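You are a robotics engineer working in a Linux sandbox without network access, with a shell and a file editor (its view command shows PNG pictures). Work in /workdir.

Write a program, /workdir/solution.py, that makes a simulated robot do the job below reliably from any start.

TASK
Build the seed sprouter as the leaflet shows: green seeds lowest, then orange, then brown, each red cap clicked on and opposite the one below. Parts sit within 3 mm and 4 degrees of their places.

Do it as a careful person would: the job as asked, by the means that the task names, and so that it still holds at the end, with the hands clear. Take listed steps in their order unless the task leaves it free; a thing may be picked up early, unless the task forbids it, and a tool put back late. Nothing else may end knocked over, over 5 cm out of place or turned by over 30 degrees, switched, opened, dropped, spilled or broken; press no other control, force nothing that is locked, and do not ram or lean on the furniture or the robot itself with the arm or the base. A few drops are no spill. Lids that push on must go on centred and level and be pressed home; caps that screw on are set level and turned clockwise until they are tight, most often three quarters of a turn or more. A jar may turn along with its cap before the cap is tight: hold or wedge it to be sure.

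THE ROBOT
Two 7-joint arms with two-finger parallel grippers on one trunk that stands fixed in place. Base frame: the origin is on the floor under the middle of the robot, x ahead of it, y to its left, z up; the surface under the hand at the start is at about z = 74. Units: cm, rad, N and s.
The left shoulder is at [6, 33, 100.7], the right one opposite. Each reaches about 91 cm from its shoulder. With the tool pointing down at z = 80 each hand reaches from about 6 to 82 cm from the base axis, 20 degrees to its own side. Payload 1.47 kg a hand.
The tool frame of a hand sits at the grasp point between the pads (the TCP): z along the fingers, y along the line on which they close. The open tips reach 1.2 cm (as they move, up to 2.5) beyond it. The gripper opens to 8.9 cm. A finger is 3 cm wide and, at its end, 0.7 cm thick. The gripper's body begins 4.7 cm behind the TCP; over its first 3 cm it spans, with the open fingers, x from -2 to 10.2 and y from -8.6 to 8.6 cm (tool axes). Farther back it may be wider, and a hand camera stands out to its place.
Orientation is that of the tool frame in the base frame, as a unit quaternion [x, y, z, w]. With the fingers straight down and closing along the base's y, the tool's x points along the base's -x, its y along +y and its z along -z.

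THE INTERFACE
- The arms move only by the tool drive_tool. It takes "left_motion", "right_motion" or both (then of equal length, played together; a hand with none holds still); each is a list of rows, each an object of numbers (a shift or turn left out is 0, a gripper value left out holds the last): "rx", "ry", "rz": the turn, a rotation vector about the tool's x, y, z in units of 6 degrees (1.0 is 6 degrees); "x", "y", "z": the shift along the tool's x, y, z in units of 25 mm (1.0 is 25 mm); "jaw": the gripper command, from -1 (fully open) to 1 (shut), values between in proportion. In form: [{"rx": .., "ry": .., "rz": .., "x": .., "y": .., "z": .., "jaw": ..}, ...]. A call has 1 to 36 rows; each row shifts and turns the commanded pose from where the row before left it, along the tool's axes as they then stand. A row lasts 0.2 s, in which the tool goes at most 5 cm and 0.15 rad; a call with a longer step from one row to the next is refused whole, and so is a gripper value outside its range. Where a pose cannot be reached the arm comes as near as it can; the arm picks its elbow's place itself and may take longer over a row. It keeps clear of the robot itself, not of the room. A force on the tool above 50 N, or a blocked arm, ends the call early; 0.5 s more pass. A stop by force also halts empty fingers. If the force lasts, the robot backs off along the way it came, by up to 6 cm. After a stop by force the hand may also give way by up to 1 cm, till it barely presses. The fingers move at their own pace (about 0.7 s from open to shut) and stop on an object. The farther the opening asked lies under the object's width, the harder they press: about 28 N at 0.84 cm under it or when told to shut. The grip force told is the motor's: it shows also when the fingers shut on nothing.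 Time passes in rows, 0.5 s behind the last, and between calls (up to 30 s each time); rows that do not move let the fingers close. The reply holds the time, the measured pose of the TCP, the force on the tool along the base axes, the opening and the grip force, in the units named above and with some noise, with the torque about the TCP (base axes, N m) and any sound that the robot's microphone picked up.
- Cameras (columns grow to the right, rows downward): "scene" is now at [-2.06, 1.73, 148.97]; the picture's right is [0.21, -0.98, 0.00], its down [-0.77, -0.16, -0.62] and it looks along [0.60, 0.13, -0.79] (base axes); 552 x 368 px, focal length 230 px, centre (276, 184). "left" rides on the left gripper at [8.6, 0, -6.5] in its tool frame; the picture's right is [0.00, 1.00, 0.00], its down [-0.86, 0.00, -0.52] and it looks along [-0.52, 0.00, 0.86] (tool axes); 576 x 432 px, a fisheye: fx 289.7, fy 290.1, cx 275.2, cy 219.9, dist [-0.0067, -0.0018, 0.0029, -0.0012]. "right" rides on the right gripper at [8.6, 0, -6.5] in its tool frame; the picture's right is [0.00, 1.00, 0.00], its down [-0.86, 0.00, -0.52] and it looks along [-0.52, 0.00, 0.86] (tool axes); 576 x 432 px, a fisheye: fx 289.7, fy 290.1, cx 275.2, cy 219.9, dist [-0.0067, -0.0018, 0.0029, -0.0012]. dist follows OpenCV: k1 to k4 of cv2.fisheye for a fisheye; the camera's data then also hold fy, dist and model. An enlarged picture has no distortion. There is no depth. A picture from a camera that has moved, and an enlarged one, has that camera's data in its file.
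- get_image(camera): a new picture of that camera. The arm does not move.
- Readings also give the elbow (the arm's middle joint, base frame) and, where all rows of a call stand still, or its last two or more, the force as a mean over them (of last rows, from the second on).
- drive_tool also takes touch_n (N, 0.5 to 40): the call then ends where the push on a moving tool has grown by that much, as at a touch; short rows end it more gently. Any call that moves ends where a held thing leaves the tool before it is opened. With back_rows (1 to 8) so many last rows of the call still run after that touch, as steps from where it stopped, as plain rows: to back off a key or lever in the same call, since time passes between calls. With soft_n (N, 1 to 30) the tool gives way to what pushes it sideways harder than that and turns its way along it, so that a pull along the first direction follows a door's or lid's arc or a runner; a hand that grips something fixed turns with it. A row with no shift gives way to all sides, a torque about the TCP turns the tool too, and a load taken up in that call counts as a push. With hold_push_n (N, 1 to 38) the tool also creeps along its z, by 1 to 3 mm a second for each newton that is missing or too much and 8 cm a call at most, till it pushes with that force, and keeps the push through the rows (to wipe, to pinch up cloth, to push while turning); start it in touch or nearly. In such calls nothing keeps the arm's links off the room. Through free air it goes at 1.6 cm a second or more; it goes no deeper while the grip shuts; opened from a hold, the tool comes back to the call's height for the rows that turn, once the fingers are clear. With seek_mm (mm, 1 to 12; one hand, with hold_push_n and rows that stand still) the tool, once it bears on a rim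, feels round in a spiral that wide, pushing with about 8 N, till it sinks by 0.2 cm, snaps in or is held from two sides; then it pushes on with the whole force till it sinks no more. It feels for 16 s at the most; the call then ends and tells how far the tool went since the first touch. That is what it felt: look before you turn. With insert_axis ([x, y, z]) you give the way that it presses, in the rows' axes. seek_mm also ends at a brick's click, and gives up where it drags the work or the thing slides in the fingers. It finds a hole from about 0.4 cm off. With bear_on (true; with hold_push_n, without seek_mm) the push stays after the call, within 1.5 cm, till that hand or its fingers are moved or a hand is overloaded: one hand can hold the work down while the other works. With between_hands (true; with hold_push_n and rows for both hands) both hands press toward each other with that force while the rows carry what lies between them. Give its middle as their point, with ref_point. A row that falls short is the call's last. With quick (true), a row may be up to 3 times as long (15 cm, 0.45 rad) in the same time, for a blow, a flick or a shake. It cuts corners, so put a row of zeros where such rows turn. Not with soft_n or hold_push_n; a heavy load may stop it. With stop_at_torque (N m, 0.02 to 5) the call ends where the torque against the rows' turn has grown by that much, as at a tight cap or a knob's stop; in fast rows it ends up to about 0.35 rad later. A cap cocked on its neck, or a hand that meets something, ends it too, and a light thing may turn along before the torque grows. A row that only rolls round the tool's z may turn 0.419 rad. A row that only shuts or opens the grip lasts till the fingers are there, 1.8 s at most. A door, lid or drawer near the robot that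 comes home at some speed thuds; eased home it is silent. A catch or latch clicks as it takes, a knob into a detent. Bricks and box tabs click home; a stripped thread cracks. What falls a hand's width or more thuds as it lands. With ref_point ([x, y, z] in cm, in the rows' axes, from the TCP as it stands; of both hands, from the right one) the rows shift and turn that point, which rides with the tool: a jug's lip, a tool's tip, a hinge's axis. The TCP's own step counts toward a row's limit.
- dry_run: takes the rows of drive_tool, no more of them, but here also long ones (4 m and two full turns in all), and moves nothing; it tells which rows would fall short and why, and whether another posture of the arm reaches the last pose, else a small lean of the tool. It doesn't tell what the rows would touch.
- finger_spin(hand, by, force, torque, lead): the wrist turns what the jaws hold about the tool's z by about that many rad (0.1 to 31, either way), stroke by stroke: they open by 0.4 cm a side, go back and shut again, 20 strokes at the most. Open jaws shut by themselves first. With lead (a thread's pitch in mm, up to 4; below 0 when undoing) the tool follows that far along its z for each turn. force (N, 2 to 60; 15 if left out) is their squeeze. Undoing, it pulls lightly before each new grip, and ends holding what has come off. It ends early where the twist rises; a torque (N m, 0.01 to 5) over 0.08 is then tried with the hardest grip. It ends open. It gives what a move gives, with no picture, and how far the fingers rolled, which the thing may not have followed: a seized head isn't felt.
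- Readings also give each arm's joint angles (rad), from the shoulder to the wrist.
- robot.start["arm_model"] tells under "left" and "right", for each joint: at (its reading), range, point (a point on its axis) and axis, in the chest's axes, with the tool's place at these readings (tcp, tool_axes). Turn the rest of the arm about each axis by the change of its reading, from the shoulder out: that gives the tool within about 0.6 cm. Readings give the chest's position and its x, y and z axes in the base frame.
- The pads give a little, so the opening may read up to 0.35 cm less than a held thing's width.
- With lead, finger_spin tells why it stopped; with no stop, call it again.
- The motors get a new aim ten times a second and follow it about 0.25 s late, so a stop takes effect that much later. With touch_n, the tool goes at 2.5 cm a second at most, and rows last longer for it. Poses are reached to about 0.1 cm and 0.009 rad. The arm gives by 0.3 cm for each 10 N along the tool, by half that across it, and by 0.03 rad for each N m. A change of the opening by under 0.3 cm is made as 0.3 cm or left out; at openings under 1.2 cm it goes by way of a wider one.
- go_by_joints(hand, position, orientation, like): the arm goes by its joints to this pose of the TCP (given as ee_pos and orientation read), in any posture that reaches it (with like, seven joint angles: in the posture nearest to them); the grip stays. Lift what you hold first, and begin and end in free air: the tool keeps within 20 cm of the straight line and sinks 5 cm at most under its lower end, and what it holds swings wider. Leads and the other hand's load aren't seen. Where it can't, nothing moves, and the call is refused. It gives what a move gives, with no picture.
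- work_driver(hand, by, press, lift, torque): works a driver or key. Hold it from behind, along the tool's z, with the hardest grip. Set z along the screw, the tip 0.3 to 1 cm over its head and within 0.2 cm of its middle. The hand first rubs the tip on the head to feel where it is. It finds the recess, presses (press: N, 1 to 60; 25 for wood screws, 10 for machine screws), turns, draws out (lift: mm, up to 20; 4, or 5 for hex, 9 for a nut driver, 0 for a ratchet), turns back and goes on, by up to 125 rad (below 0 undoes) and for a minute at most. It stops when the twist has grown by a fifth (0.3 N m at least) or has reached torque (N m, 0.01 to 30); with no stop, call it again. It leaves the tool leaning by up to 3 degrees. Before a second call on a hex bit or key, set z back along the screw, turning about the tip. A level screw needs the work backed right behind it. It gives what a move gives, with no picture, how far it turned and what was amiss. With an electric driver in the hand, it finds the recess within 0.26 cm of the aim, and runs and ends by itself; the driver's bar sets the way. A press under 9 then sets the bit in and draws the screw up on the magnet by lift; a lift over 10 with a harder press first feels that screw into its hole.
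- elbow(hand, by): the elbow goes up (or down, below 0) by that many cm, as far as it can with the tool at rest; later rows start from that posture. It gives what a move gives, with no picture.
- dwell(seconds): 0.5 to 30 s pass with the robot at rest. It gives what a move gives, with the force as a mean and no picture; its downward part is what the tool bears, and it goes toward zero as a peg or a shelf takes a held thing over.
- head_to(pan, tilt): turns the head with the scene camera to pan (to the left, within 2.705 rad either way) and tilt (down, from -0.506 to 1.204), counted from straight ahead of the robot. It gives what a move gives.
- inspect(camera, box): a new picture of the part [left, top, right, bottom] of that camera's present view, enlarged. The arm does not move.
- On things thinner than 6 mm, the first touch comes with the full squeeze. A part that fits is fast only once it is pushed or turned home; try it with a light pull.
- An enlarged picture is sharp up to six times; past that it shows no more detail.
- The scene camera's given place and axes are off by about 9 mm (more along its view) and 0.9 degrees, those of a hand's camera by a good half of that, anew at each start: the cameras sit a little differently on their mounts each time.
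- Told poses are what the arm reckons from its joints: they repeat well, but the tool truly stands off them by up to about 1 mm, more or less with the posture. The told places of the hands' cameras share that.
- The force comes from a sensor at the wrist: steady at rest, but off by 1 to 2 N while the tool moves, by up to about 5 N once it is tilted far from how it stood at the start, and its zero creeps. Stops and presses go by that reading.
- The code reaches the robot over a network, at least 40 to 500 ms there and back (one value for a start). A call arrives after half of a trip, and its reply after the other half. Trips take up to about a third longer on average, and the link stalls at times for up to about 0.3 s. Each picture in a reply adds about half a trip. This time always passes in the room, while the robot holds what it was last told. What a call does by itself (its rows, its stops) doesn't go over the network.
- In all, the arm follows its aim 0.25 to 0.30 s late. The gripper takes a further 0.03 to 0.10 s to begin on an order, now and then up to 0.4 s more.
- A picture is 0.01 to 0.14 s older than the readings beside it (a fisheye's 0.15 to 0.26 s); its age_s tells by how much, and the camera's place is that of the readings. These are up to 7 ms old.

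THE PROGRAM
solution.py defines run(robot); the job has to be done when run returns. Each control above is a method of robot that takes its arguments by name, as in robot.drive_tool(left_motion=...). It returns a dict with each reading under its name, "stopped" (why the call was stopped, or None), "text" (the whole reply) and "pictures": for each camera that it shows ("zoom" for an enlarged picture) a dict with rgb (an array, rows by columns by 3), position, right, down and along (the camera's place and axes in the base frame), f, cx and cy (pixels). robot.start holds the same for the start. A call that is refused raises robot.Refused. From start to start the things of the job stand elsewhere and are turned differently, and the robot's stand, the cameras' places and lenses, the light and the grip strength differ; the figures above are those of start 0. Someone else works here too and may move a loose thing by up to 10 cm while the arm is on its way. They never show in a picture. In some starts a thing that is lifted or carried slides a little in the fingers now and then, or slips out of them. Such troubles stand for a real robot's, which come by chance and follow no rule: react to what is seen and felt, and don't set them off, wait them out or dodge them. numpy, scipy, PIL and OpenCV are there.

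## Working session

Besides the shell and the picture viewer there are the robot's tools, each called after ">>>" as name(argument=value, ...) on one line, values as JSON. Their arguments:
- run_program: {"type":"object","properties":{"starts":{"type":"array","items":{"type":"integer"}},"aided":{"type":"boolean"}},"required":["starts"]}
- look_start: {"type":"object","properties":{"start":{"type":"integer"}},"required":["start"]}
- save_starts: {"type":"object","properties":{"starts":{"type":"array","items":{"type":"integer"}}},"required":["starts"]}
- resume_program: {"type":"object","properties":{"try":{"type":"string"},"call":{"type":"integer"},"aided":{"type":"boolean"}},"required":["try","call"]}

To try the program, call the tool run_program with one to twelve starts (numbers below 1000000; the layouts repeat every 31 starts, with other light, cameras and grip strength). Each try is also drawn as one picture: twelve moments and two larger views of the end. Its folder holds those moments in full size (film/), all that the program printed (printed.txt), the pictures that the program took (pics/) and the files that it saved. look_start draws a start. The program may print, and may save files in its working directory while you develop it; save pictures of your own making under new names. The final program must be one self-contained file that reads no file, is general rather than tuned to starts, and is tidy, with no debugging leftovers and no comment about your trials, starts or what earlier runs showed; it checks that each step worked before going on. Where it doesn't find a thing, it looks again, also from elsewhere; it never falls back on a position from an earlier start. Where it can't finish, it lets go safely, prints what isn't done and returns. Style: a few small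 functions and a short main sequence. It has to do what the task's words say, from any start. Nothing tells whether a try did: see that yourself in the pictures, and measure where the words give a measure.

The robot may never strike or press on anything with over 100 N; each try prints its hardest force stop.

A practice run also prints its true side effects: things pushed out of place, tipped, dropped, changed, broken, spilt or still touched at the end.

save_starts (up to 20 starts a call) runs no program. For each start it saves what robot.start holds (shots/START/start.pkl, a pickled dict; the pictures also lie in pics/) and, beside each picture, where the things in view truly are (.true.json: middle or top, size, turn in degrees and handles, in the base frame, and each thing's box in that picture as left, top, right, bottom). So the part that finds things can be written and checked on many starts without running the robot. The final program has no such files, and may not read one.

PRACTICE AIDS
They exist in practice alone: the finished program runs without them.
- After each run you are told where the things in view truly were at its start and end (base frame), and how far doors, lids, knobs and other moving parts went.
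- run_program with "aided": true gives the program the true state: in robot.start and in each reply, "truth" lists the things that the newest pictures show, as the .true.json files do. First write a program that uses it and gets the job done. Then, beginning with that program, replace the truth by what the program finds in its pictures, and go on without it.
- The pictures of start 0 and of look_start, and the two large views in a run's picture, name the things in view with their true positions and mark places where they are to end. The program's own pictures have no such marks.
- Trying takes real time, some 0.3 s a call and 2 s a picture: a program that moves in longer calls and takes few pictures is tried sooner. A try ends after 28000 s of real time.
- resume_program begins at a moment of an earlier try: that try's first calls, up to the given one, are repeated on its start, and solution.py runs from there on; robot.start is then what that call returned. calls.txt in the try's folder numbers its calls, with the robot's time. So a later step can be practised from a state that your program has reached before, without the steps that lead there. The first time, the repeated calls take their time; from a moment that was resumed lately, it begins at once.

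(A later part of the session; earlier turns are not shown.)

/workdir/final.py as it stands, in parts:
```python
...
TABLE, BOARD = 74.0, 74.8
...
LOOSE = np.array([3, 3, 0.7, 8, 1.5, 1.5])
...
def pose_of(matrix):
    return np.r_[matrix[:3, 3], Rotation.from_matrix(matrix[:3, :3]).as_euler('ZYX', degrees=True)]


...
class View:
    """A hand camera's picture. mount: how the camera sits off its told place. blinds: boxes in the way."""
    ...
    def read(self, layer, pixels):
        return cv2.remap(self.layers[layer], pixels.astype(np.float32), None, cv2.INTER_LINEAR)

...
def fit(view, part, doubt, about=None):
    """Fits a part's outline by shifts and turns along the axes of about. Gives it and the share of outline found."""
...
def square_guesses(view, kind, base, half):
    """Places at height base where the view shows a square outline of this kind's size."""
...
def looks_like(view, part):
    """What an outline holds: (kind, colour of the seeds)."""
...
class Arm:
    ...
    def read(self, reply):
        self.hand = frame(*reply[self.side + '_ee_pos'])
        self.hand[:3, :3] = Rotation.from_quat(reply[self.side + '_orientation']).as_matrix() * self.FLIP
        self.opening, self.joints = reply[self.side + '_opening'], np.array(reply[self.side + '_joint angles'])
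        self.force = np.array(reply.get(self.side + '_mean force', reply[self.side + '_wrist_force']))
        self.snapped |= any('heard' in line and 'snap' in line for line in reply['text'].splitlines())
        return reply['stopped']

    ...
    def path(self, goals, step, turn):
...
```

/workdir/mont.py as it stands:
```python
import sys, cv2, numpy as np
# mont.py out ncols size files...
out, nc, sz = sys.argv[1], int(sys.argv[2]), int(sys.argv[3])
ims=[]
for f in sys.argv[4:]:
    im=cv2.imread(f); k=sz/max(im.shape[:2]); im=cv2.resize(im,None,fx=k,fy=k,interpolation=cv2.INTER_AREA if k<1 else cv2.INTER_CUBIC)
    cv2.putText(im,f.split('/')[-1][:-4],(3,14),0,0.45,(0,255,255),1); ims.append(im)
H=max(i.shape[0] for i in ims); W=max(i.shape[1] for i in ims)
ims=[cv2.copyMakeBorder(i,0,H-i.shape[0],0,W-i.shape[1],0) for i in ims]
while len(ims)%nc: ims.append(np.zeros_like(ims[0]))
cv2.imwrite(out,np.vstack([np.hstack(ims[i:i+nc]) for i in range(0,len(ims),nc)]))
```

```bash
cd /workdir; cat > sm.sh <<'EOF'
#!/bin/sh
for d in runs/$1_start*; do echo "== $d"; grep -e MISHAP -e '~ drive' -e REFUSED -e Error -e '> install' $d/log.txt | grep -v -e snap -e 'left the tool' | sed -e 's/!! MISHAP/!!/' -e 's/> install //' -e 's/ None//' -e 's/  */ /g' | cut -c1-110 | tr '\n' ';' | cut -c1-${2:-1500}; echo; done
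EOF
chmod +x sm.sh; ./sm.sh 014
```

```text
== runs/014_start11
 75 tier; 112 cap; 183 grid green; 206 tier; 274 cap; 351 grid orange; 364 !! fit_in the grid slipped out of the fingers; 446 !! fit_in the grid does not go into its place; 523 !! fit_in the grid does not go into its place; 600 !! fit_in the grid does not go into its place; 677 !! fit_in the grid does not go into its place; 754 !! fit_in the grid does not go into its place; 786 tier;1458 !! install no tier is to be found where it can be taken;

== runs/014_start12
 56 tier; 79 cap; 125 !! set_down the cap slipped out of the fingers; 151 ~ drive_tool stopped in row 30 (right hand): the arm was blocked (forearm on something outside); the comm; 152 ~ drive_tool stopped in row 5 (right hand): the arm was blocked (forearm on something outside); the comma; 204 grid green; 217 !! fit_in the grid slipped out of the fingers; 260 tier; 283 cap; 359 grid orange; 427 !! fit_in the grid does not go into its place; 487 tier; 524 cap; 568 !! fit_in the cap slipped out of the fingers; 583 !! take the fingers met something on their way to the cap; 598 !! take the fingers met something on their way to the cap; 614 !! take the fingers met something on their way to the cap; 630 !! take the fingers met something on their way to the cap; 645 !! take the fingers met something on their way to the cap; 661 !! take the fingers met something on their way to the cap; 677 !! take the fingers met something on their way to the cap; 693 !! take the fingers met something on their way to the cap; 709 !! take the fingers met something on their way to the cap; 725 !! take the fingers met something on their way to the cap; 741 !! take the fingers met something on their way to the cap; 757 !! take the fingers met something on their way to the cap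; 763 !! install the fingers met something on their way to the cap;

== runs/014_start15
 57 tier; 87 cap; 105 !! set_down the cap slipped out of the fingers; 232 grid green; 255 tier; 278 cap; 350 grid orange; 373 tier; 396 cap; 412 !! take the fingers missed the cap; 439 !! set_down the cap slipped out of the fingers; 570 !! fit_in the cap does not go into its place; 633 !! fit_in the cap slipped out of the fingers; 736 grid brown; 769 lid;

== runs/014_start32
 52 tier; 75 cap; 144 grid green; 167 tier; 190 cap; 261 grid orange; 284 tier; 311 cap; 378 grid brown; 393 !! fit_in the left arm fell short; 417 !! fit_in the left arm fell short; 441 !! fit_in the left arm fell short; 465 !! fit_in the left arm fell short; 489 !! fit_in the left arm fell short; 513 !! fit_in the left arm fell short; 537 !! fit_in the left arm fell short; 563 !! fit_in the left arm fell short; 589 !! fit_in the left arm fell short; 615 !! fit_in the left arm fell short; 641 !! fit_in the left arm fell short; 667 !! fit_in the left arm fell short; 693 !! fit_in the left arm fell short; 721 !! fit_in the left arm fell short; 730 !! install the left arm fell short;

== runs/014_start4
 57 tier; 81 cap; 156 grid green; 181 tier; 204 cap; 221 !! take the fingers missed the cap; 244 !! take the fingers missed the cap; 267 !! take the fingers missed the cap; 345 grid orange; 369 tier; 393 cap; 437 grid brown; 462 lid;

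== runs/014_start5
 55 tier; 78 cap; 177 grid green; 245 !! fit_in the grid does not go into its place; 322 !! fit_in the grid does not go into its place; 371 tier; 395 cap; 577 grid orange; 600 tier; 658 cap; 755 grid brown; 832 lid;

== runs/014_start6
 53 tier; 76 cap; 94 !! take the cap slipped out of the fingers; 199 grid green; 222 tier; 245 cap; 314 grid orange; 337 tier; 361 cap; 405 grid brown; 431 lid;

== runs/014_start7
 56 tier; 79 cap; 147 grid green; 170 tier; 194 cap; 212 !! set_down the cap slipped out of the fingers; 264 grid orange; 287 tier; 311 cap; 407 grid brown; 421 !! take the grid slipped out of the fingers; 452 !! fit_in the left arm fell short; 478 !! fit_in the left arm fell short; 504 !! fit_in the left arm fell short; 531 !! fit_in the left arm fell short; 557 !! fit_in the left arm fell short; 592 lid;
```

```bash
cd /workdir && L() { grep -v -e press -e ' low ' runs/$1/log.txt | awk -v a=$2 -v b=$3 '$1>=a && $1<=b' | cut -c1-${4:-175}; }; L 014_start11 20 112 | grep -v scan | head -40; echo; L 014_start11 351 410 | grep -v -e scan;  echo; L 014_start11 760 860 | grep -v 'dry' | head -40
```

```text
  27 < calibrate right [6] = None [ 0.04 -0.43  0.54 -0.31 -0.23  0.02]
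  57  ~ joints [0.195, -0.719, -0.442, 2.379, -0.29, 1.442, -1.155]
  72 < calibrate left [6] = None [ 0.54 -0.52  0.98  0.1  -0.23  0.23]
  75 < study = bowl(54.40 26.91 76.05 | 82.8 -0.3 0.3) err[-0.1  -0.09 -0.15] -0.2 tt0
  75 > install tier None
  78  < study = tier(48.79 43.08 76.99 | -89.8 -0.0 -0.4) err[-0.01 -0.02 -0.11] 0.2 tt0
  79  < plan = left grip[  5.9   0.    5.  -90.    0.    0. ] goal[ 54.4  26.9  77.7 -97.2   0.    0. ]
  82   fit KNOWN tier(48.69 43.20 76.98 | -89.7 0.0 -0.4) err[-0.11  0.1  -0.12] 0.3 tt0 share 0.87 step [-0.1   0.12 -0.    0.09 -0.03  0.06]
  84   < feel [  48.7   37.3   79.7 -179.7   -0.4   -0. ] = 0.10 off [0.04 0.01] F [-0.2 -0.3 -0.2]
  89   fit HELD tier(43.66 34.32 88.60 | -97.1 -0.0 -0.3) err[-0.14  0.02  0.  ] -0.1 tt1 share 0.93 step [ 0.02 -0.09 -0.03  0.3  -0.26 -0.19]
  89   fit KNOWN bowl(54.41 27.10 76.08 | 83.0 -0.0 0.0) err[-0.09  0.1  -0.12] -0.0 tt0 share 1.00 step [0.01 0.17 0.03 0.17 0.01 0.03]
  92   hook stopped in row 18 (left hand): the force on the tool changed off [ 0.17 -0.1   0.66] F [-1.1 -0.4 -0.3]
  93   < feel [ 53.6  21.2  82.5 172.9   0.3   0.3] 0.14 = 1.14 off [ 0.2  -0.14] F [-1.6 -0.2 -0.3]
  96   fit HELD tier(43.87 34.35 88.63 | -97.3 -0.0 0.2) err[-0.03 -0.05  0.53] -0.3 tt1 share 0.64 step [-0.16  0.04 -0.05  0.03  0.48  0.23]
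  96   fit KNOWN bowl(54.50 27.00 76.08 | 83.5 -0.0 0.0) err[-0.1   0.   -0.12] 0.5 tt0 share 1.00 step [ 0.09 -0.1  -0.01  0.47  0.02  0.02]
  99   hook stopped in row 18 (left hand): the force on the tool changed off [ 0.06 -0.07  0.68] F [-1.1  0.   0.1]
 100   < feel [ 53.6  21.2  82.6 173.3  -0.2   0.1] 0.14 = 1.21 off [ 0.12 -0.1 ] F [-0.6 -0.3 -0.9]
 103   fit HELD tier(43.85 34.42 88.12 | -96.9 -0.7 -0.6) err[-0.05  0.02  0.02] 0.1 tt1 share 0.96 step [ 0.08 -0.06 -0.42  0.19 -0.37  0.53]
 103   fit KNOWN bowl(54.50 27.02 76.09 | 83.6 -0.0 0.0) err[-0.1   0.02 -0.11] 0.6 tt0 share 1.00 step [-0.    0.02  0.01  0.1   0.    0.03]
 106   hook None off [-0.01 -0.04 -0.05] F [ 0.1 -0.7 -0.9]
 107   < feel [ 53.5  21.1  83.  173.2   0.2  -0.4] 0.14 = 0.52 off [-0.01 -0.04] F [-1.2 -0.1  0.2]
 112  < inspect = tier(54.42 26.83 80.03 | -96.6 -0.1 -0.4) err[-0.08 -0.17 -0.17] 0.4 tt0
 112 > install cap None

 351  < inspect = cap(54.14 31.44 83.63 | -90.3 2.0 0.0) err[-0.16 -0.16 -0.17] 19.7 tt0
 351 > install grid orange
 354  < study = grid:orange(70.37 11.66 75.95 | -97.6 -0.2 -0.3) err[-0.13 -0.14 -0.15] 0.4 tt0
 355  < plan = left grip[  0.    0.    3.3 180.    0.    0. ] goal[53.8 28.1 82.4 83.2  0.   0. ]
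 358   fit KNOWN grid:orange(70.41 11.82 75.94 | -97.4 -0.0 -0.3) err[-0.09  0.02 -0.16] 0.6 tt0 share 0.98 step [ 0.05  0.15 -0.    0.15 -0.04  0.21]
 360   < feel [70.4 11.8 77.9 82.6  0.   0.3] = 0.02 off [-0.02  0.05] F [-0.6  0.9 -0.9]
 364   ~ drive_tool stopped in row 10 (left hand): the held thing left the tool
 364   !! MISHAP fit_in the grid slipped out of the fingers
 369  < inspect = None
 372  < study = grid:brown(71.98 -4.64 75.88 | 0.3 0.3 -0.0) err[-0.12 -0.04 -0.22] 0.3 tt0
 381  < study = grid:orange(67.04 13.59 75.98 | -64.2 -0.2 -0.5) err[-0.06 -0.21 -0.12] -0.2 tt0
 382  < plan = left grip[  0.    0.    3.3 180.    0.    0. ] goal[53.8 28.1 82.5 83.2  0.   0. ]
 385   fit KNOWN grid:orange(67.06 13.72 75.95 | -64.0 -0.0 -0.5) err[-0.04 -0.08 -0.15] -0.0 tt0 share 0.98 step [ 0.02  0.13 -0.03  0.2   0.07  0.18]
 387   < feel [ 67.1  13.7  78.  116.    0.    0.5] = -0.03 off [-0.07 -0.03] F [-0.7  0.8 -0.6]
 392   fit HELD grid:orange(52.76 16.39 96.79 | 83.2 0.2 -0.6) err[ 0.16 -0.31 -0.71] 0.2 tt1 share 0.73 step [ 0.12  0.22 -0.57 -0.08 -0.12  0.92]
 392   fit KNOWN tier(53.71 28.24 84.06 | 83.3 -0.0 -0.0) err[-0.19  0.04 -0.14] 0.3 tt0 share 1.00 step [-0.13  0.13  0.02  0.05 -0.    0.01]
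 396   < feel [ 53.5  28.4  86.1 -96.7   0.2  -0.9] 0.14 = 3.70 off [ 0.07 -0.04] F [-0.7  0.9 -0.3]
 399   fit HELD grid:orange(52.73 16.50 96.95 | 83.3 -0.5 -0.3) err[ 0.23 -0.4  -0.65] 0.3 tt0 share 0.72 step [ 0.05  0.07  0.01  0.13  0.76 -0.38]
 399   fit KNOWN tier(53.73 28.22 84.07 | 83.4 -0.0 0.0) err[-0.17  0.02 -0.13] 0.4 tt0 share 1.00 step [ 0.02 -0.03  0.    0.1   0.01  0.01]
 403   < feel [ 53.4  28.4  86.1 -96.8  -0.6  -0.5] 0.14 = 3.72 off [0.02 0.03] F [-0.3  1.2 -0.9]
 406   fit HELD grid:orange(52.67 16.49 96.81 | 83.4 -0.7 -0.3) err[ 0.27 -0.41 -0.69] 0.4 tt1 share 0.76 step [-0.02 -0.01  0.01 -0.09  0.38 -0.28]
 406   fit KNOWN tier(53.68 28.23 84.07 | 83.4 -0.0 0.0) err[-0.22  0.03 -0.13] 0.4 tt0 share 1.00 step [-0.04  0.02  0.01  0.02  0.    0.02]
 410   < feel [ 53.4  28.3  86.1 -96.6  -1.   -0.2] 0.14 = 3.72 off [ 0.04 -0.01] F [-0.7  1.  -0.6]

 763  < inspect = None
 766   < scan [66.96 13.83 75.44] = (left, view) c56,-5 go67,14 gb72,-5 t66,61 l64,43
 766  < study = grid:orange(67.38 13.70 75.93 | -66.0 -0.2 -0.5) err[-0.12 -0.2  -0.17] -0.0 tt0
 767  < plan = left grip[  0.    0.    3.3 180.    0.    0. ] goal[53.9 28.2 82.4 83.1  0.   0. ]
 770   fit KNOWN grid:orange(67.42 13.85 75.95 | -65.9 0.1 -0.5) err[-0.08 -0.05 -0.15] 0.1 tt0 share 0.97 step [0.04 0.15 0.02 0.16 0.11 0.25]
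 772   < feel [ 67.4  13.9  78.  114.1  -0.1   0.5] = 0.01 off [-0.02 -0.07] F [ 0.2  2.  -1.2]
 777   fit HELD grid:orange(52.60 16.75 97.51 | 78.9 1.8 -0.2) err[-0.1  -0.15 -0.09] -0.1 tt2 share 0.81 step [-0.11  0.06 -0.06 -4.03 -2.05  0.1 ]
 777   fit KNOWN tier(53.76 28.27 84.08 | 83.2 -0.0 -0.0) err[-0.14 -0.03 -0.12] 0.2 tt0 share 1.00 step [-0.1   0.1   0.07  0.06 -0.01  0.03]
 781   < feel [ 53.7  28.1  85.4 -92.7   1.8  -0.4] 0.14 = 0.41 off [0.05 0.07] F [-0.1  2.1 -1.5]
 786  < inspect = grid:orange(53.81 28.46 83.76 | 83.0 -0.1 0.0) err[-0.09 -0.04 -0.14] 0.0 tt0
 786 > install tier None
 789   < scan [65.52 60.66 76.27] = (left, view) l64,43 c56,-5 gb72,-5
 789  < study = None
 792  < scan (56, 46) = (left, view) t66,61 l64,43 c56,-5 gb72,-5
 795  < scan (56, 16) = (left, view) c56,-5 t66,61 l64,43 gb72,-5
 799  < scan (57, -12) = (right, view) c56,-4 gb72,-5 t66,61 l64,43
 802  < scan (40, -22) = (right, view) c57,-4 gb72,-5 t66,61 l64,43
 806  < scan (38, 8) = (left, view) c57,-4 gb72,-5 t66,61 l64,43
 809  < scan (38, 38) = (left, view) c57,-4 gb72,-5 t66,61 l64,43
 813  < scan (70, -28) = (right, view) c57,-4 gb72,-5 t66,61 l64,43
 816  < scan (72, 0) = (right, view) gb72,-5 c57,-4 t66,61 l64,43
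 820  < scan (70, 30) = (left, view) l64,43 gb72,-5 c57,-4 t66,61
 823  < scan (66, 60) = (left, view) l64,43 gb72,-5 c57,-4
 826  < scan (46, 66) = (left, view) l64,43 gb72,-5 c57,-4
 830  < scan (50, -42) = (right, view) gb58,-43 l64,43 gb72,-5 c57,-4
 834  < inspect = None
 837  < scan (56, 46) = (left, view) t65,61 l64,43 gb58,-43 gb72,-5 c57,-4
 840   < scan [65.48 60.78 76.34] = (left, view) l64,43 gb58,-43 gb72,-5 c57,-4
 840  < study = None
 843  < scan (56, 16) = (left, view) c56,-5 l64,43 gb58,-43 gb72,-5
 847  < scan (57, -12) = (right, view) c56,-4 gb72,-5 l64,43 gb58,-43
 850  < scan (40, -22) = (right, view) c57,-4 gb72,-5 l64,43 gb58,-43
 854  < scan (38, 8) = (left, view) c57,-4 gb72,-5 l64,43 gb58,-43
 857  < scan (38, 38) = (left, view) c57,-4 gb72,-5 l64,43 gb58,-43
```

```bash
cd /workdir && python3 vz.py 3 430 runs/014_start11/fit0089_tier_H.pkl runs/014_start11/fit0096_tier_H.pkl runs/014_start11/fit0392_grid_H.pkl runs/014_start11/fit0777_grid_H.pkl $(ls runs/014_start5/fit0*_grid_H.pkl | head -1)  $(ls runs/014_start12/fit03*_grid_H.pkl | head -1); cp a.png b.png;  grep -n -e ' get_image' runs/014_start11/calls.txt | awk '$1+0>=785' | head -3; ls runs/014_start11/pics | grep png | awk -F_ '$1>=815 && $1<=900' | tr '\n' ' '
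```

```text
786:786 1742.4 s get_image
789:789 1749.2 s get_image
792:792 1755.2 s get_image
825_left.png 828_left.png 832_left.png 839_left.png 849_left.png 852_left.png 855_left.png 858_left.png 862_right.png 865_right.png 869_left.png 872_left.png 876_right.png 880_right.png 884_left.png 887_left.png 890_left.png 894_right.png 898_left.png 
```

View /workdir/b.png

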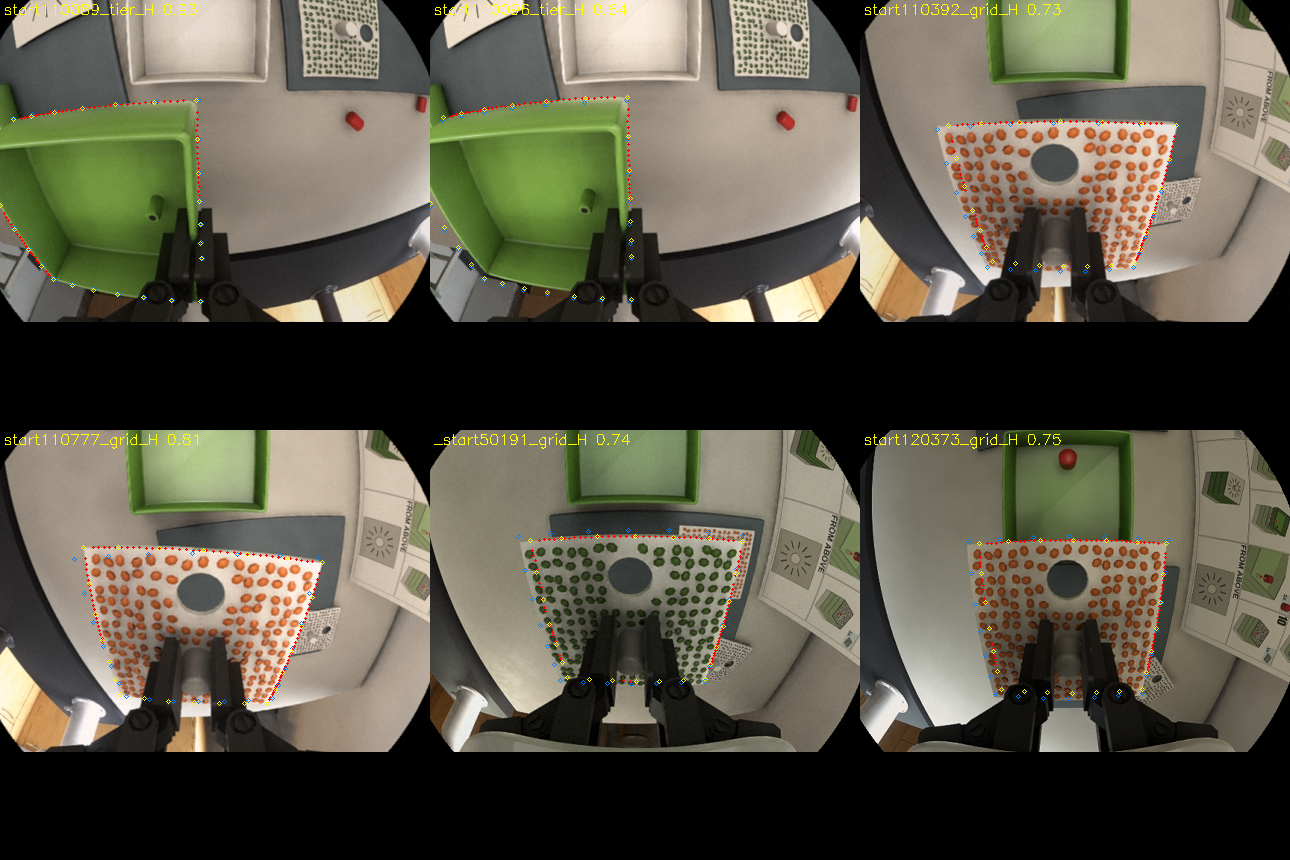

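```bash
cd /workdir && cat > ld.py <<'EOF'
import json,glob,pickle,sys
exec(open('final.py').read())
np.set_printoptions(suppress=True,precision=2,linewidth=200)
def load(path,mount=np.zeros(6),blinds=()):
    j=json.load(open(path[:-4]+'.json')); j['rgb']=cv2.cvtColor(cv2.imread(path),cv2.COLOR_BGR2RGB)
    return View(j,np.array(mount,float),blinds)
EOF
python3 - <<'EOF'
exec(open('ld.py').read())
v=load('runs/014_start11/pics/852_left.png',[0.54,-0.52,0.98,0.1,-0.23,0.23]); print(v.eye, {k:v.picture[k] for k in ('f','cx','cy')})
for g in square_guesses(v,'tier',BOARD,30):
    p,s=fit(v,g,LOOSE); print(pose_of(g.frame),pose_of(p.frame),s,looks_like(v,p))
EOF
python3 mont.py a.png 2 576 runs/014_start11/pics/852_left.png runs/014_start11/pics/855_left.png; cat runs/01[1-4]_start*/log.txt | grep 'fit HELD' | sed -e 's/.*HELD \([a-z]*\).*err\(\[[^]]*\]\).*share \([0-9.]*\) step \[\(.*\)\]/\1 \3 \4 \2/' | awk 'function a(x){return x<0?-x:x} a($3)>0.35||a($4)>0.3||a($5)>0.35||(a($6)>1.5 && $1!="cap")||a($7)>3||a($8)>2' | head -50
```

```text
[ 65.86  60.21 102.85] {'f': 289.7, 'cx': 275.2, 'cy': 219.9}
[65.11 60.21 74.8   6.    0.    0.  ] [64.95 60.26 74.59  4.74  0.15 -0.26] 1.0 ('grid', 'green')
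tier 0.69 -0.02  0.01 -0.45 -0.06 -0.35 -0.62 [-0.07 -0.1   0.06]
grid 0.97 -0.03 -0.1  -0.19  3.59 -2.34 -0.89 [-0.09  0.08  0.03]
tier 0.96  0.08 -0.06 -0.42  0.19 -0.37  0.53 [-0.05  0.02  0.02]
tier 0.97  0.1  -0.07 -0.36 -0.12  0.45 -0.72 [ 0.05 -0.09  0.1 ]
grid 0.73  0.12  0.22 -0.57 -0.08 -0.12  0.92 [ 0.16 -0.31 -0.71]
grid 0.70  0.1   0.27 -0.61  0.38  0.32  1.13 [ 0.12 -0.3  -0.66]
grid 0.74  0.11 -0.02 -0.12  4.29 -1.22  0.04 [ 0.23 -0.31 -0.64]
grid 0.69  0.05  0.24 -0.54  0.6   0.6   1.33 [ 0.14 -0.34 -0.66]
grid 0.71  0.11  0.22 -0.55  0.37  0.14  1.34 [ 0.11 -0.34 -0.68]
grid 0.75  0.03  0.07 -0.14 -2.38 -1.08 -0.36 [ 0.21 -0.41 -0.73]
grid 0.75  0.09  0.26 -0.58  0.27  0.23  0.85 [ 0.1  -0.36 -0.69]
grid 0.81 -0.11  0.06 -0.06 -4.03 -2.05  0.1  [-0.1  -0.15 -0.09]
grid 0.88 -0.28  0.06  0.95 -0.25  0.42  0.13 [-0.09 -0.09  0.05]
grid 0.75  0.4   0.2  -0.73  0.41 -0.22  1.41 [ 0.26 -0.21 -0.82]
grid 0.79 -0.04 -0.06 -0.06  2.91 -2.   -0.79 [ 0.2  -0.15 -0.79]
grid 0.82  0.04 -0.11 -0.45  4.96 -3.2  -0.97 [ 0.14 -0.14 -0.79]
grid 0.77  0.33  0.18 -0.78  0.64 -0.17  1.31 [ 0.26 -0.11 -0.83]
tier 0.94  0.1   0.01 -0.42  0.13 -0.06  0.75 [-0.13 -0.04  0.17]
tier 1.00 -0.03 -0.02 -0.38  0.02 -0.21  0.47 [-0.16  0.06  0.  ]
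grid 0.94  0.05  0.36 -0.02  0.87  0.02  2.73 [-0.12  0.2  -0.08]
grid 0.94  0.03  0.1   0.05 -2.71  0.03  0.82 [-0.1   0.09 -0.05]
lid 0.99 -0.02 -0.15 -0.05  0.99 -0.44 -2.38 [-0.13  0.05 -0.08]
grid 0.74  0.45  0.27 -0.59  0.11  0.    1.25 [ 0.33 -0.3  -0.65]
grid 0.67  0.42  0.3  -0.56  0.29  0.25  1.36 [ 0.33 -0.31 -0.53]
grid 0.65  0.31  0.23 -0.58 -0.42 -0.68  1.98 [ 0.21 -0.19 -0.6 ]
grid 0.75 0.1  0.1  0.13 0.98 9.36 0.02 [ 0.37 -0.16 -0.59]
grid 0.75  0.27  0.2  -0.51  0.14  0.01  0.79 [ 0.25 -0.17 -0.57]
```

View /workdir/a.png

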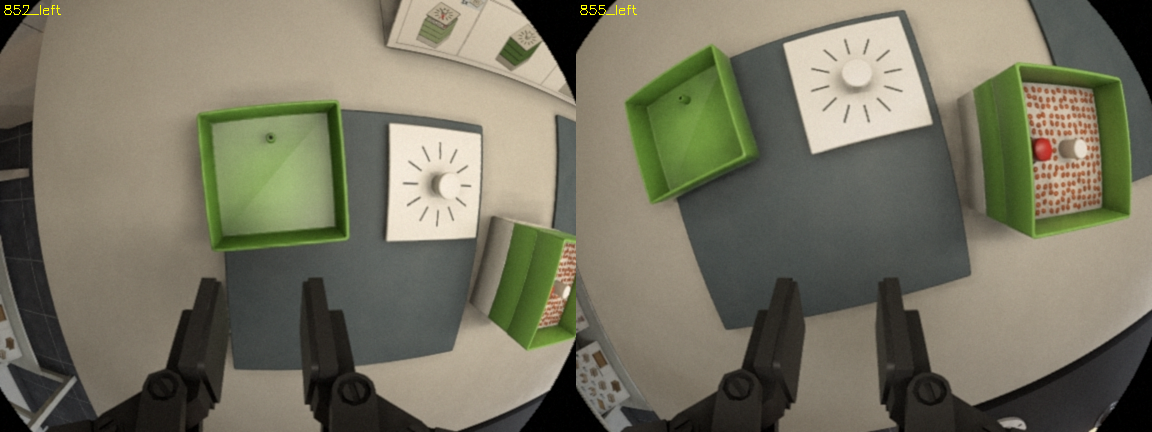

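```bash
cd /workdir && L() { grep -v -e press runs/$1/log.txt | awk -v a=$2 -v b=$3 '$1>=a && $1<=b' | cut -c1-${4:-175}; }; L 014_start32 378 402; echo; L 014_start7 440 456;  echo; L 014_start12 120 160; echo; cat runs/014*/log.txt | grep ' low ' | awk '{print $3,$4,$5,$6,$7,$8,$9,$10,$11,$12,$13,$14,$15,$16,$17,$18,$19}' | sort -u | shuf -n 25 --random-source=final.py
```

```text
 378  < inspect = cap(61.46 27.49 87.92 | -171.7 4.0 0.0) err[ 0.06 -0.11  0.12] 19.3 tt0
 378 > install grid brown
 381   < scan [72.76 -6.22 76.  ] = (left, view) gb73,-6 l68,43
 381  < study = grid:brown(73.05 -6.48 76.19 | -169.8 -0.1 0.2) err[ 0.05 -0.18  0.09] 0.2 tt0
 382  < plan = left grip[  0.5  -0.3   3.7 -30.   24.    0. ] goal[58.1 27.4 86.7  2.   0.   0. ]
 385   fit KNOWN grid:brown(73.01 -6.42 76.16 | -169.9 -0.1 0.2) err[ 0.01 -0.12  0.06] 0.1 tt0 share 0.98 step [-0.04  0.06 -0.03 -0.02 -0.07  0.01]
 387   < feel [ 72.4  -6.2  78.6 160.2  24.    0.2] = -0.19 off [ 0.01 -0.06] F [-0.2 -0.1 -0.3]
 393   !! MISHAP fit_in the left arm fell short
 397   < feel [ 72.5  -6.2  77.1 160.4  24.2   0.5] 0.12 2.50 = 1.51 off [ 0.03 -0.05] F [0.5 0.4 0. ]
 402  < inspect = None

 441  < plan = left grip[  -0.5   -0.3    3.7 -150.    24.     0. ] goal[64.1 18.9 86.5 83.7  0.   0. ]
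 444   fit KNOWN grid:brown(68.65 -14.12 76.06 | -88.9 -0.0 -0.2) err[ 0.05  0.08 -0.04] 0.1 tt0 share 0.99 step [ 0.14  0.04 -0.17 -0.08 -0.03  0.07]
 446   < feel [ 68.3 -13.6  78.5 121.1  23.9   0.2] = -0.11 off [ 0.04 -0.06] F [-0.1 -0.6  0.4]
 452   !! MISHAP fit_in the left arm fell short
 456   < feel [ 68.4 -13.6  76.9 121.1  24.2   0.4] 0.12 2.50 = 2.03 off [ 0.01 -0.07] F [-0.1 -0.5  1. ]

 121    < feel [ 36.3   5.8  76.9 164.8 -12.    0. ] = -0.07 off [0.07 0.17] F [-0.1  0.2  0.4]
 125    ~ drive_tool stopped in row 33 (right hand): the held thing left the tool
 125    !! MISHAP set_down the cap slipped out of the fingers
 131  < inspect = None
 135   < scan [ 48.3  -23.98  75.6 ] = (right, view) c48,-24 c59,-16 gg53,-4 l65,32 t65,50 t48,45 gb73,-21 go71,-2
 136  < study = cap(47.89 -24.20 75.94 | -22.0 89.2 0.0) err[-0.11  0.    0.24] -1.0 tt90
 136  < plan = None
 139   < scan (44, 4) = (right, view) c59,-16 c39,1 gg53,-4 c48,-24 l65,32 t65,50 t48,45 gb73,-21 go71,-2
 140   < plan = right grip[  -1.9   -0.     2.2 -180.    77.2   -0. ] goal[35.6 18.  74.6 75.   9.2 -0. ]
 143    fit KNOWN cap(47.95 -24.13 75.83 | -22.2 89.2 0.0) err[-0.05  0.07  0.13] -1.2 tt90 share 1.00 step [ 0.06  0.06 -0.11 -0.2   0.   -0.  ]
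 145    < feel [ 48.9 -24.5  77.8 157.8 -12.    0. ] = -0.12 off [0.04 0.04] F [-0.1  0.1  0.4]
 149    low right [27.03 -7.98 85.95] [25.58, -19.99, 118.91] [0.508, 0.744, 0.344, 2.381, -0.464, -1.028, -0.195]
 150    low right [26.84 -7.85 81.76] [27.5, -18.51, 115.21] [0.529, 0.892, 0.318, 2.309, -0.469, -1.098, -0.253]
 151     ~ drive_tool stopped in row 30 (right hand): the arm was blocked (forearm on something outside); the commanded pose is now the measured one
 151     low right [26.66 -7.72 79.17] [28.4, -17.59, 112.8] [0.545, 0.981, 0.302, 2.257, -0.471, -1.126, -0.286]
 152     ~ drive_tool stopped in row 5 (right hand): the arm was blocked (forearm on something outside); the commanded pose is now the measured one
 152     low right [26.71 -7.77 79.17] [28.4, -17.59, 112.8] [0.543, 0.981, 0.302, 2.257, -0.471, -1.131, -0.288]
 152    < feel [  35.2   16.5   75.5 -105.    68.    -0. ] 0.12 2.50 = 1.33 off [ 0.21 -0.07] F [-0.1  0.4  0.4]
 153    low right [26.66 -7.71 79.19] [28.4, -17.59, 112.8] [0.543, 0.981, 0.304, 2.257, -0.473, -1.131, -0.288]
 154    low right [27.19 -7.99 85.47] [25.99, -19.99, 118.5] [0.503, 0.763, 0.344, 2.37, -0.464, -1.044, -0.218]
 154  < restage = True
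 159  < inspect = None

right [ 40.8 -16.31 82.97] [30.2, -48.39, 92.7] [2.405, -1.782, -1.951, 2.122, -0.909, 0.394, -1.155]  
right [ 36.72 -20.5 83.34] [27.39, -52.61, 94.1] [2.238, -1.716, -2.032, 2.321, -0.939, 0.351, -1.161]  
right [26.66 -7.72 79.17] [28.4, -17.59, 112.8] [0.545, 0.981, 0.302, 2.257, -0.471, -1.126, -0.286]   
right [27.03 -7.98 85.95] [25.58, -19.99, 118.91] [0.508, 0.744, 0.344, 2.381, -0.464, -1.028, -0.195]   
right [ 33.95 -20.54 84.98] [27.1, -53.32, 95.6] [-0.927, 1.667, 1.105, 2.435, -1.061, 0.288, -1.014]  
right [ 35.67 -21.19 83.24] [27.0, -53.21, 94.7] [2.217, -1.691, -2.058, 2.36, -0.929, 0.326, -1.178]  
right [ 36.71 -20.49 83.33] [27.39, -52.61, 94.1] [2.238, -1.717, -2.032, 2.321, -0.939, 0.351, -1.161]  
right [ 36.87 -20.47 85.63] [27.61, -52.81, 95.5] [2.232, -1.677, -1.983, 2.354, -0.929, 0.356, -1.11]  
right [ 31.33 -16.47 85.31] [31.59, -48.22, 100.31] [2.45, -1.497, -2.077, 2.452, -0.894, 0.023, -1.045]  
right [26.84 -7.85 81.76] [27.5, -18.51, 115.21] [0.529, 0.892, 0.318, 2.309, -0.469, -1.098, -0.253]   
right [ 35.87 -21.16 83.28] [26.99, -53.2, 94.61] [2.217, -1.696, -2.053, 2.354, -0.923, 0.342, -1.185]  
right [ 31.09 -16.51 82.66] [31.6, -48.0, 98.2] [2.461, -1.56, -2.136, 2.412, -0.915, 0.021, -1.101]  
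right [ 33.93 -20.39 82.14] [26.8, -52.9, 93.3] [-0.922, 1.737, 1.049, 2.382, -1.086, 0.305, -1.072]  
right [26.71 -7.77 79.17] [28.4, -17.59, 112.8] [0.543, 0.981, 0.302, 2.257, -0.471, -1.131, -0.288]   
right [27.19 -7.99 85.47] [25.99, -19.99, 118.5] [0.503, 0.763, 0.344, 2.37, -0.464, -1.044, -0.218]   
right [ 31.07 -16.54 82.61] [31.6, -48.0, 98.2] [2.461, -1.56, -2.138, 2.412, -0.915, 0.021, -1.101]  
right [ 33.89 -20.34 82.21] [26.9, -52.92, 93.39] [-0.918, 1.731, 1.049, 2.384, -1.091, 0.302, -1.066]  
right [ 41.13 -16.58 85.45] [30.11, -48.99, 93.51] [2.384, -1.761, -1.899, 2.155, -0.948, 0.422, -1.075]  
right [26.66 -7.71 79.19] [28.4, -17.59, 112.8] [0.543, 0.981, 0.304, 2.257, -0.473, -1.131, -0.288]   
right [ 35.74 -21.19 85.73] [27.11, -53.52, 96.29] [2.208, -1.646, -2.004, 2.4, -0.922, 0.326, -1.126]  
right [ 34.48 -20.52 87.94] [27.01, -53.7, 96.71] [-0.944, 1.641, 1.187, 2.464, -1.037, 0.325, -0.96]  
```

```bash
cd /workdir && L() { grep -v -e press -e ' low ' runs/$1/log.txt | awk -v a=$2 -v b=$3 '$1>=a && $1<=b' | cut -c1-${4:-165}; }; L 014_start4 204 292 | grep -v -e scan -e inspect; echo; L 014_start15 500 736 | grep -v -e scan -e 'KNOWN tier'; echo; cat runs/014*/log.txt | grep hook | cut -c7-110 | sed 's/(left hand): the force on the tool changed//' | awk '{print $2,$5}' | sed 's/None.*/None/' | sort | uniq -c
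```

```text
 204 > install cap None
 209   kerb [ 44.3 -24.   74.   10.    0.    0. ] [ 1.64 -4.    0.  ]
 209  < study = cap(44.25 -23.96 74.79 | -0.3 89.0 0.0) err[ 0.05 -0.06 -0.11] 2.7 tt89
 209  < plan = None
 213   < plan = right grip[ -1.9   0.    2.2 179.9  77.    0. ] goal[ 39.2   3.6  74.6 105.1   9.    0. ]
 216    fit KNOWN cap(44.22 -23.94 74.87 | -0.4 89.1 0.0) err[ 0.02 -0.04 -0.03] 2.6 tt89 share 1.00 step [-0.04  0.02  0.08 -0.14  0.02  0.  ]
 219    < feel [ 45.2 -23.9  76.8 179.6 -12.   -0. ] = 0.70 off [0.03 0.05] F [-0.8 -0.5  0.4]
 221    !! MISHAP take the fingers missed the cap
 232   kerb [ 44.3 -23.2  74.    4.6   0.    0. ] [ 1.75 -4.    0.  ]
 232  < study = cap(44.27 -23.15 74.86 | -0.8 89.0 0.0) err[ 0.07 -0.05 -0.04] -3.8 tt88
 232  < plan = None
 236   < plan = right grip[  -1.9   -0.     2.2 -179.9   77.     0. ] goal[ 36.7   8.6  74.6 104.9   9.   -0. ]
 239    fit KNOWN cap(44.19 -23.09 74.83 | -0.9 89.0 0.0) err[-0.01  0.01 -0.07] -3.9 tt88 share 1.00 step [-0.08  0.06 -0.03 -0.1   0.01  0.  ]
 242    < feel [ 45.2 -23.1  76.8 179.1 -12.   -0. ] = 0.72 off [-0.02 -0.05] F [-0.7 -0.6  0.4]
 244    !! MISHAP take the fingers missed the cap
 255   kerb [ 44.1 -22.6  74.    1.4   0.    0. ] [ 2.04 -4.    0.  ]
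 255  < study = cap(44.08 -22.56 74.86 | -1.5 88.9 0.0) err[ 0.08 -0.06 -0.04] -0.5 tt88
 255  < plan = None
 259   < plan = right grip[  -1.9   -0.     2.2 -179.9   76.9    0. ] goal[39.1 11.1 74.6 89.9  8.9 -0. ]
 262    fit KNOWN cap(44.01 -22.52 74.90 | -1.5 88.9 0.0) err[ 0.01 -0.02 -0.  ] -0.5 tt88 share 1.00 step [-0.07  0.04  0.03  0.04  0.   -0.  ]
 265    < feel [ 45.  -22.5  76.8 178.5 -12.    0. ] = 0.70 off [0.04 0.01] F [-1.2 -0.9  0.6]
 267    !! MISHAP take the fingers missed the cap
 278   kerb [ 44.  -22.1  74.    0.6   0.    0. ] [ 2.09 -4.    0.  ]
 278  < study = cap(44.01 -22.14 74.82 | -2.2 89.2 0.0) err[ 0.11 -0.04 -0.08] -0.2 tt90
 278  < plan = None
 282   < plan = right grip[  -1.9   -0.     2.2 -180.    77.2    0. ] goal[ 36.8   6.1  74.6 105.    9.2  -0. ]
 285    fit KNOWN cap(43.96 -22.06 74.88 | -2.4 89.3 0.0) err[ 0.06  0.04 -0.02] -0.4 tt90 share 1.00 step [-0.05  0.08  0.06 -0.14  0.03  0.  ]
 288    < feel [ 44.9 -22.1  76.8 177.6 -12.   -0. ] = 0.49 off [-0.07 -0.01] F [-1.6 -1.   0.3]

 501   fit KNOWN cap(36.40 23.09 75.38 | 0.2 0.1 0.0) err[-0.1   0.09  0.18] 38.2 tt180 share 0.97 step [ 0.04 -0.   -0.26 -0.03  0.09 -0.  ]
 503   < feel [36.4 23.1 77.4 91.  -0.   0.1] = -0.07 off [-0.    0.04] F [-0.3  0.2  0.6]
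 509   fit HELD cap(55.85 29.32 101.55 | 92.7 2.4 0.0) err[-0.15  0.12  0.05] 39.7 tt180 share 0.75 step [ 0.08  0.13 -0.11  0.22  2.3   0.13]
 513   < feel [56.7 14.2 89.5 91.9 -2.4 -0.1] 0.14 = 1.98 off [0.05 0.05] F [-0.4  0.   0.9]
 517   fit HELD cap(55.95 29.31 101.43 | 93.2 4.0 0.0) err[-0.15  0.21  0.03] 40.2 tt180 share 0.76 step [ 0.09  0.01 -0.02  0.95  1.83 -0.07]
 521   < feel [56.7 14.  89.6 91.  -4.2  0. ] 0.14 = 1.95 off [-0.04 -0.05] F [-0.5 -0.2  1. ]
 525   fit HELD cap(55.83 29.39 101.40 | 93.3 5.2 0.0) err[-0.07  0.19 -0.  ] 39.3 tt180 share 0.81 step [ 0.05 -0.03 -0.    1.02  1.11  0.03]
 529   < feel [56.7 14.1 89.6 90.  -5.3  0.1] 0.14 = 1.94 off [-0.03  0.01] F [-0.3 -0.1  0.5]
 533   fit HELD cap(55.85 29.45 101.37 | 94.1 6.0 0.0) err[-0.15  0.25 -0.03] 40.1 tt180 share 0.76 step [ 0.06 -0.02 -0.04 -0.9   0.68 -0.07]
 537   < feel [56.7 13.7 89.6 90.9 -6.   0.1] 0.14 = 1.89 off [0.05 0.01] F [-0.5  0.2  0.8]
 541   fit HELD cap(55.97 29.45 101.27 | 90.5 6.7 0.0) err[-0.13  0.25 -0.03] 36.5 tt180 share 0.79 step [-0.01  0.03  0.02  0.88  0.55  0.17]
 545   < feel [56.6 13.9 89.6 90.  -6.5 -0. ] 0.14 = 1.96 off [0.03 0.04] F [-0.9  0.   0.5]
 549   fit HELD cap(55.99 29.43 101.38 | 92.7 6.7 0.0) err[-0.11  0.23 -0.02] 38.7 tt180 share 0.79 step [-0.01  0.02 -0.06 -0.24  0.23 -0.02]
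 553   < feel [56.9 13.9 89.6 90.3 -6.8 -0. ] 0.14 = 1.92 off [0.03 0.05] F [-0.4 -0.1  0.5]
 557   fit HELD cap(56.02 29.42 101.26 | 90.8 7.0 0.0) err[-0.08  0.22 -0.04] 36.8 tt180 share 0.78 step [ 0.01 -0.    0.03 -0.87  0.03  0.09]
 561   < feel [56.8 14.1 89.6 91.2 -6.8 -0.2] 0.14 = 1.91 off [ 0.02 -0.01] F [-0.7  0.2  0.8]
 565   fit HELD cap(55.98 29.46 101.32 | 93.6 7.0 0.0) err[-0.12  0.26  0.02] 39.6 tt179 share 0.78 step [ 0.01 -0.03  0.05 -0.93 -0.07 -0.12]
 569   < feel [56.8 13.5 89.5 92.1 -6.7 -0.2] 0.14 = 1.96 off [-0.04 -0.02] F [-0.4  0.7  0.8]
 570   !! MISHAP fit_in the cap does not go into its place
 574   < feel [36.4 23.1 75.9 91.  -0.1  0.1] 0.12 2.50 = 1.48 off [0.03 0.01] F [-0.4  0.2  0.4]
 579  < inspect = None
 583  < study = cap(36.29 23.05 75.60 | -133.5 0.0 0.0) err[-0.11  0.05  0.4 ] -18.5 tt180
 584  < plan = left grip[  0.    0.    3.2 120.    0.    0. ] goal[ 56.6  14.2  86.6 -27.8   0.    0. ]
 587   fit KNOWN cap(36.30 23.03 75.40 | 29.4 0.1 0.0) err[-0.1   0.03  0.2 ] -35.6 tt180 share 0.97 step [ 0.01 -0.02 -0.2   0.12  0.07 -0.04]
 589   < feel [ 36.3  23.   77.4 117.5   0.    0.1] = 0.03 off [0.15 0.03] F [-0.5  0.2  0.5]
 595   fit HELD cap(55.96 29.35 101.51 | 91.9 2.0 0.0) err[-0.14  0.15  0.11] -38.1 tt180 share 0.72 step [ 0.1   0.04 -0.12  0.59  2.23  0.08]
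 599   < feel [56.8 14.1 89.6 91.5 -2.1 -0.1] 0.14 = 1.94 off [0.   0.01] F [-0.6  0.3  0.8]
 603   fit HELD cap(55.95 29.40 101.45 | 91.0 3.6 0.0) err[-0.15  0.2   0.05] -38.0 tt179 share 0.78 step [ 0.06 -0.02 -0.02 -1.15  1.97 -0.03]
 607   < feel [56.8 14.  89.6 92.6 -4.1 -0.1] 0.14 = 1.95 off [ 0.03 -0.01] F [-0.7  0.4  1.1]
 611   fit HELD cap(56.00 29.40 101.35 | 86.6 5.0 0.0) err[-0.1   0.2   0.05] -42.4 tt180 share 0.78 step [ 0.04 -0.01 -0.02  0.46  1.06  0.05]
 615   < feel [56.8 14.1 89.6 92.2 -5.1 -0.2] 0.14 = 1.96 off [-0.   -0.01] F [-0.6  0.4  0.9]
 619   fit HELD cap(56.04 29.38 101.27 | 88.8 6.0 0.0) err[-0.06  0.18 -0.03] -40.2 tt180 share 0.79 step [ 0.01 -0.   -0.04  0.42  0.76  0.07]
 623   < feel [56.8 13.7 89.6 91.8 -5.9 -0.2] 0.14 = 1.90 off [-0.03 -0.02] F [-0.5  0.3  0.5]
 627   fit HELD cap(56.08 29.42 101.35 | 86.2 6.1 0.0) err[-0.12  0.22  0.05] -42.8 tt179 share 0.79 step [0.04 0.01 0.05 0.7  0.31 0.06]
 631   < feel [56.6 13.8 89.6 91.2 -6.2 -0.2] 0.14 = 1.93 off [0.02 0.06] F [-0.4  0.1  0.5]
 633   ~ drive_tool stopped in row 11 (left hand): the held thing left the tool heard: thud
 633   !! MISHAP fit_in the cap slipped out of the fingers
 638  < inspect = None
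 645  < study = cap(58.43 32.67 75.71 | -147.9 88.7 0.0) err[-0.17 -0.03  0.01] 1.1 tt88
 645  < plan = None
 649   < plan = left grip[ -1.8  -0.    1.2   0.  -88.7  -0. ] goal[ 38.9   2.7  75.3 122.   88.7  -0.1]
 652    fit KNOWN cap(58.53 32.69 75.77 | -147.7 88.7 0.0) err[-0.07 -0.01  0.07] 1.3 tt88 share 1.00 step [0.11 0.02 0.06 0.19 0.   0.01]
 654    < feel [  58.5   32.7   77.6 -147.7    0.    -0. ] = 0.03 off [0.04 0.01] F [-0.3  0.3  0.3]
 661    < feel [ 38.2   3.7  75.7 122.1   0.    0. ] 0.12 2.50 = 1.18 off [ 0.09 -0.02] F [-0.4  0.1  0.5]
 663  < restage = True
 666  < inspect = None
 670  < study = cap(38.19 3.76 74.65 | 122.3 89.0 0.0) err[-0.11  0.06 -0.25] 1.3 tt88
 670  < plan = None
 675   < plan = right grip[  -1.9   -0.     2.2 -180.    77.     0. ] goal[ 38.2  -4.   74.6 105.    9.   -0. ]
 678    fit KNOWN cap(38.55 3.78 74.83 | 122.1 89.0 0.0) err[ 0.25  0.08 -0.07] 1.1 tt88 share 0.97 step [ 0.36  0.02  0.18 -0.25 -0.01 -0.01]
 681    < feel [ 38.    4.6  76.8 -57.9 -12.    0. ] = 0.05 off [0.04 0.04] F [ 0.1  0.2 -1.3]
 688    < feel [ 38.6  -5.5  75.5 -75.   68.   -0. ] 0.12 2.50 = 1.14 off [ 0.07 -0.08] F [1.8 0.9 3.3]
 690  < restage = True
 694  < inspect = None
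 698  < study = cap(38.13 -4.04 75.59 | -62.5 0.0 0.0) err[-0.17  0.06  0.39] 34.5 tt0
 699  < plan = left grip[ 0.   0.   3.2 60.   0.   0. ] goal[56.7 14.2 86.6 32.3  0.   0. ]
 702   fit KNOWN cap(38.14 -4.03 75.19 | 17.5 0.1 0.0) err[-0.16  0.07 -0.01] 24.5 tt0 share 0.96 step [ 0.02  0.02 -0.4  -0.53  0.05 -0.02]
 704   < feel [38.1 -4.  77.2 59.1  0.   0. ] = -0.04 off [-0.03  0.04] F [-0.5  0.2  0. ]
 710   fit HELD cap(56.07 29.31 101.56 | 17.1 1.4 0.0) err[-0.03  0.01  0.06] -9.9 tt0 share 0.54 step [-0.    0.04  0.09 -0.92  0.23  0.91]
 714   < feel [56.7 14.3 89.3 93.1 -0.4 -1. ] 0.14 = 0.58 off [0.08 0.01] F [-0.6  0.2  0.3]
 720  < inspect = cap(56.69 14.13 87.75 | 97.1 4.7 0.0) err[-0.11 -0.07 -0.25] -20.9 tt0
 720  > click_cap
 725   < feel [56.7 14.2 91.2 92.3  0.   0. ] 0.14 = 0.43 off [ 0.06 -0.03] F [-0.5 -0.1  0.8]
 731   ~ drive_tool None heard: snap
 736  < inspect = cap(56.52 14.20 87.79 | 95.4 4.5 0.0) err[-0.18 -0.1  -0.01] -22.6 tt0
 736 > install grid brown

     31 None
      3 stopped 18
      1 stopped 19
      2 stopped 20
      1 stopped 26
      1 stopped 31
```

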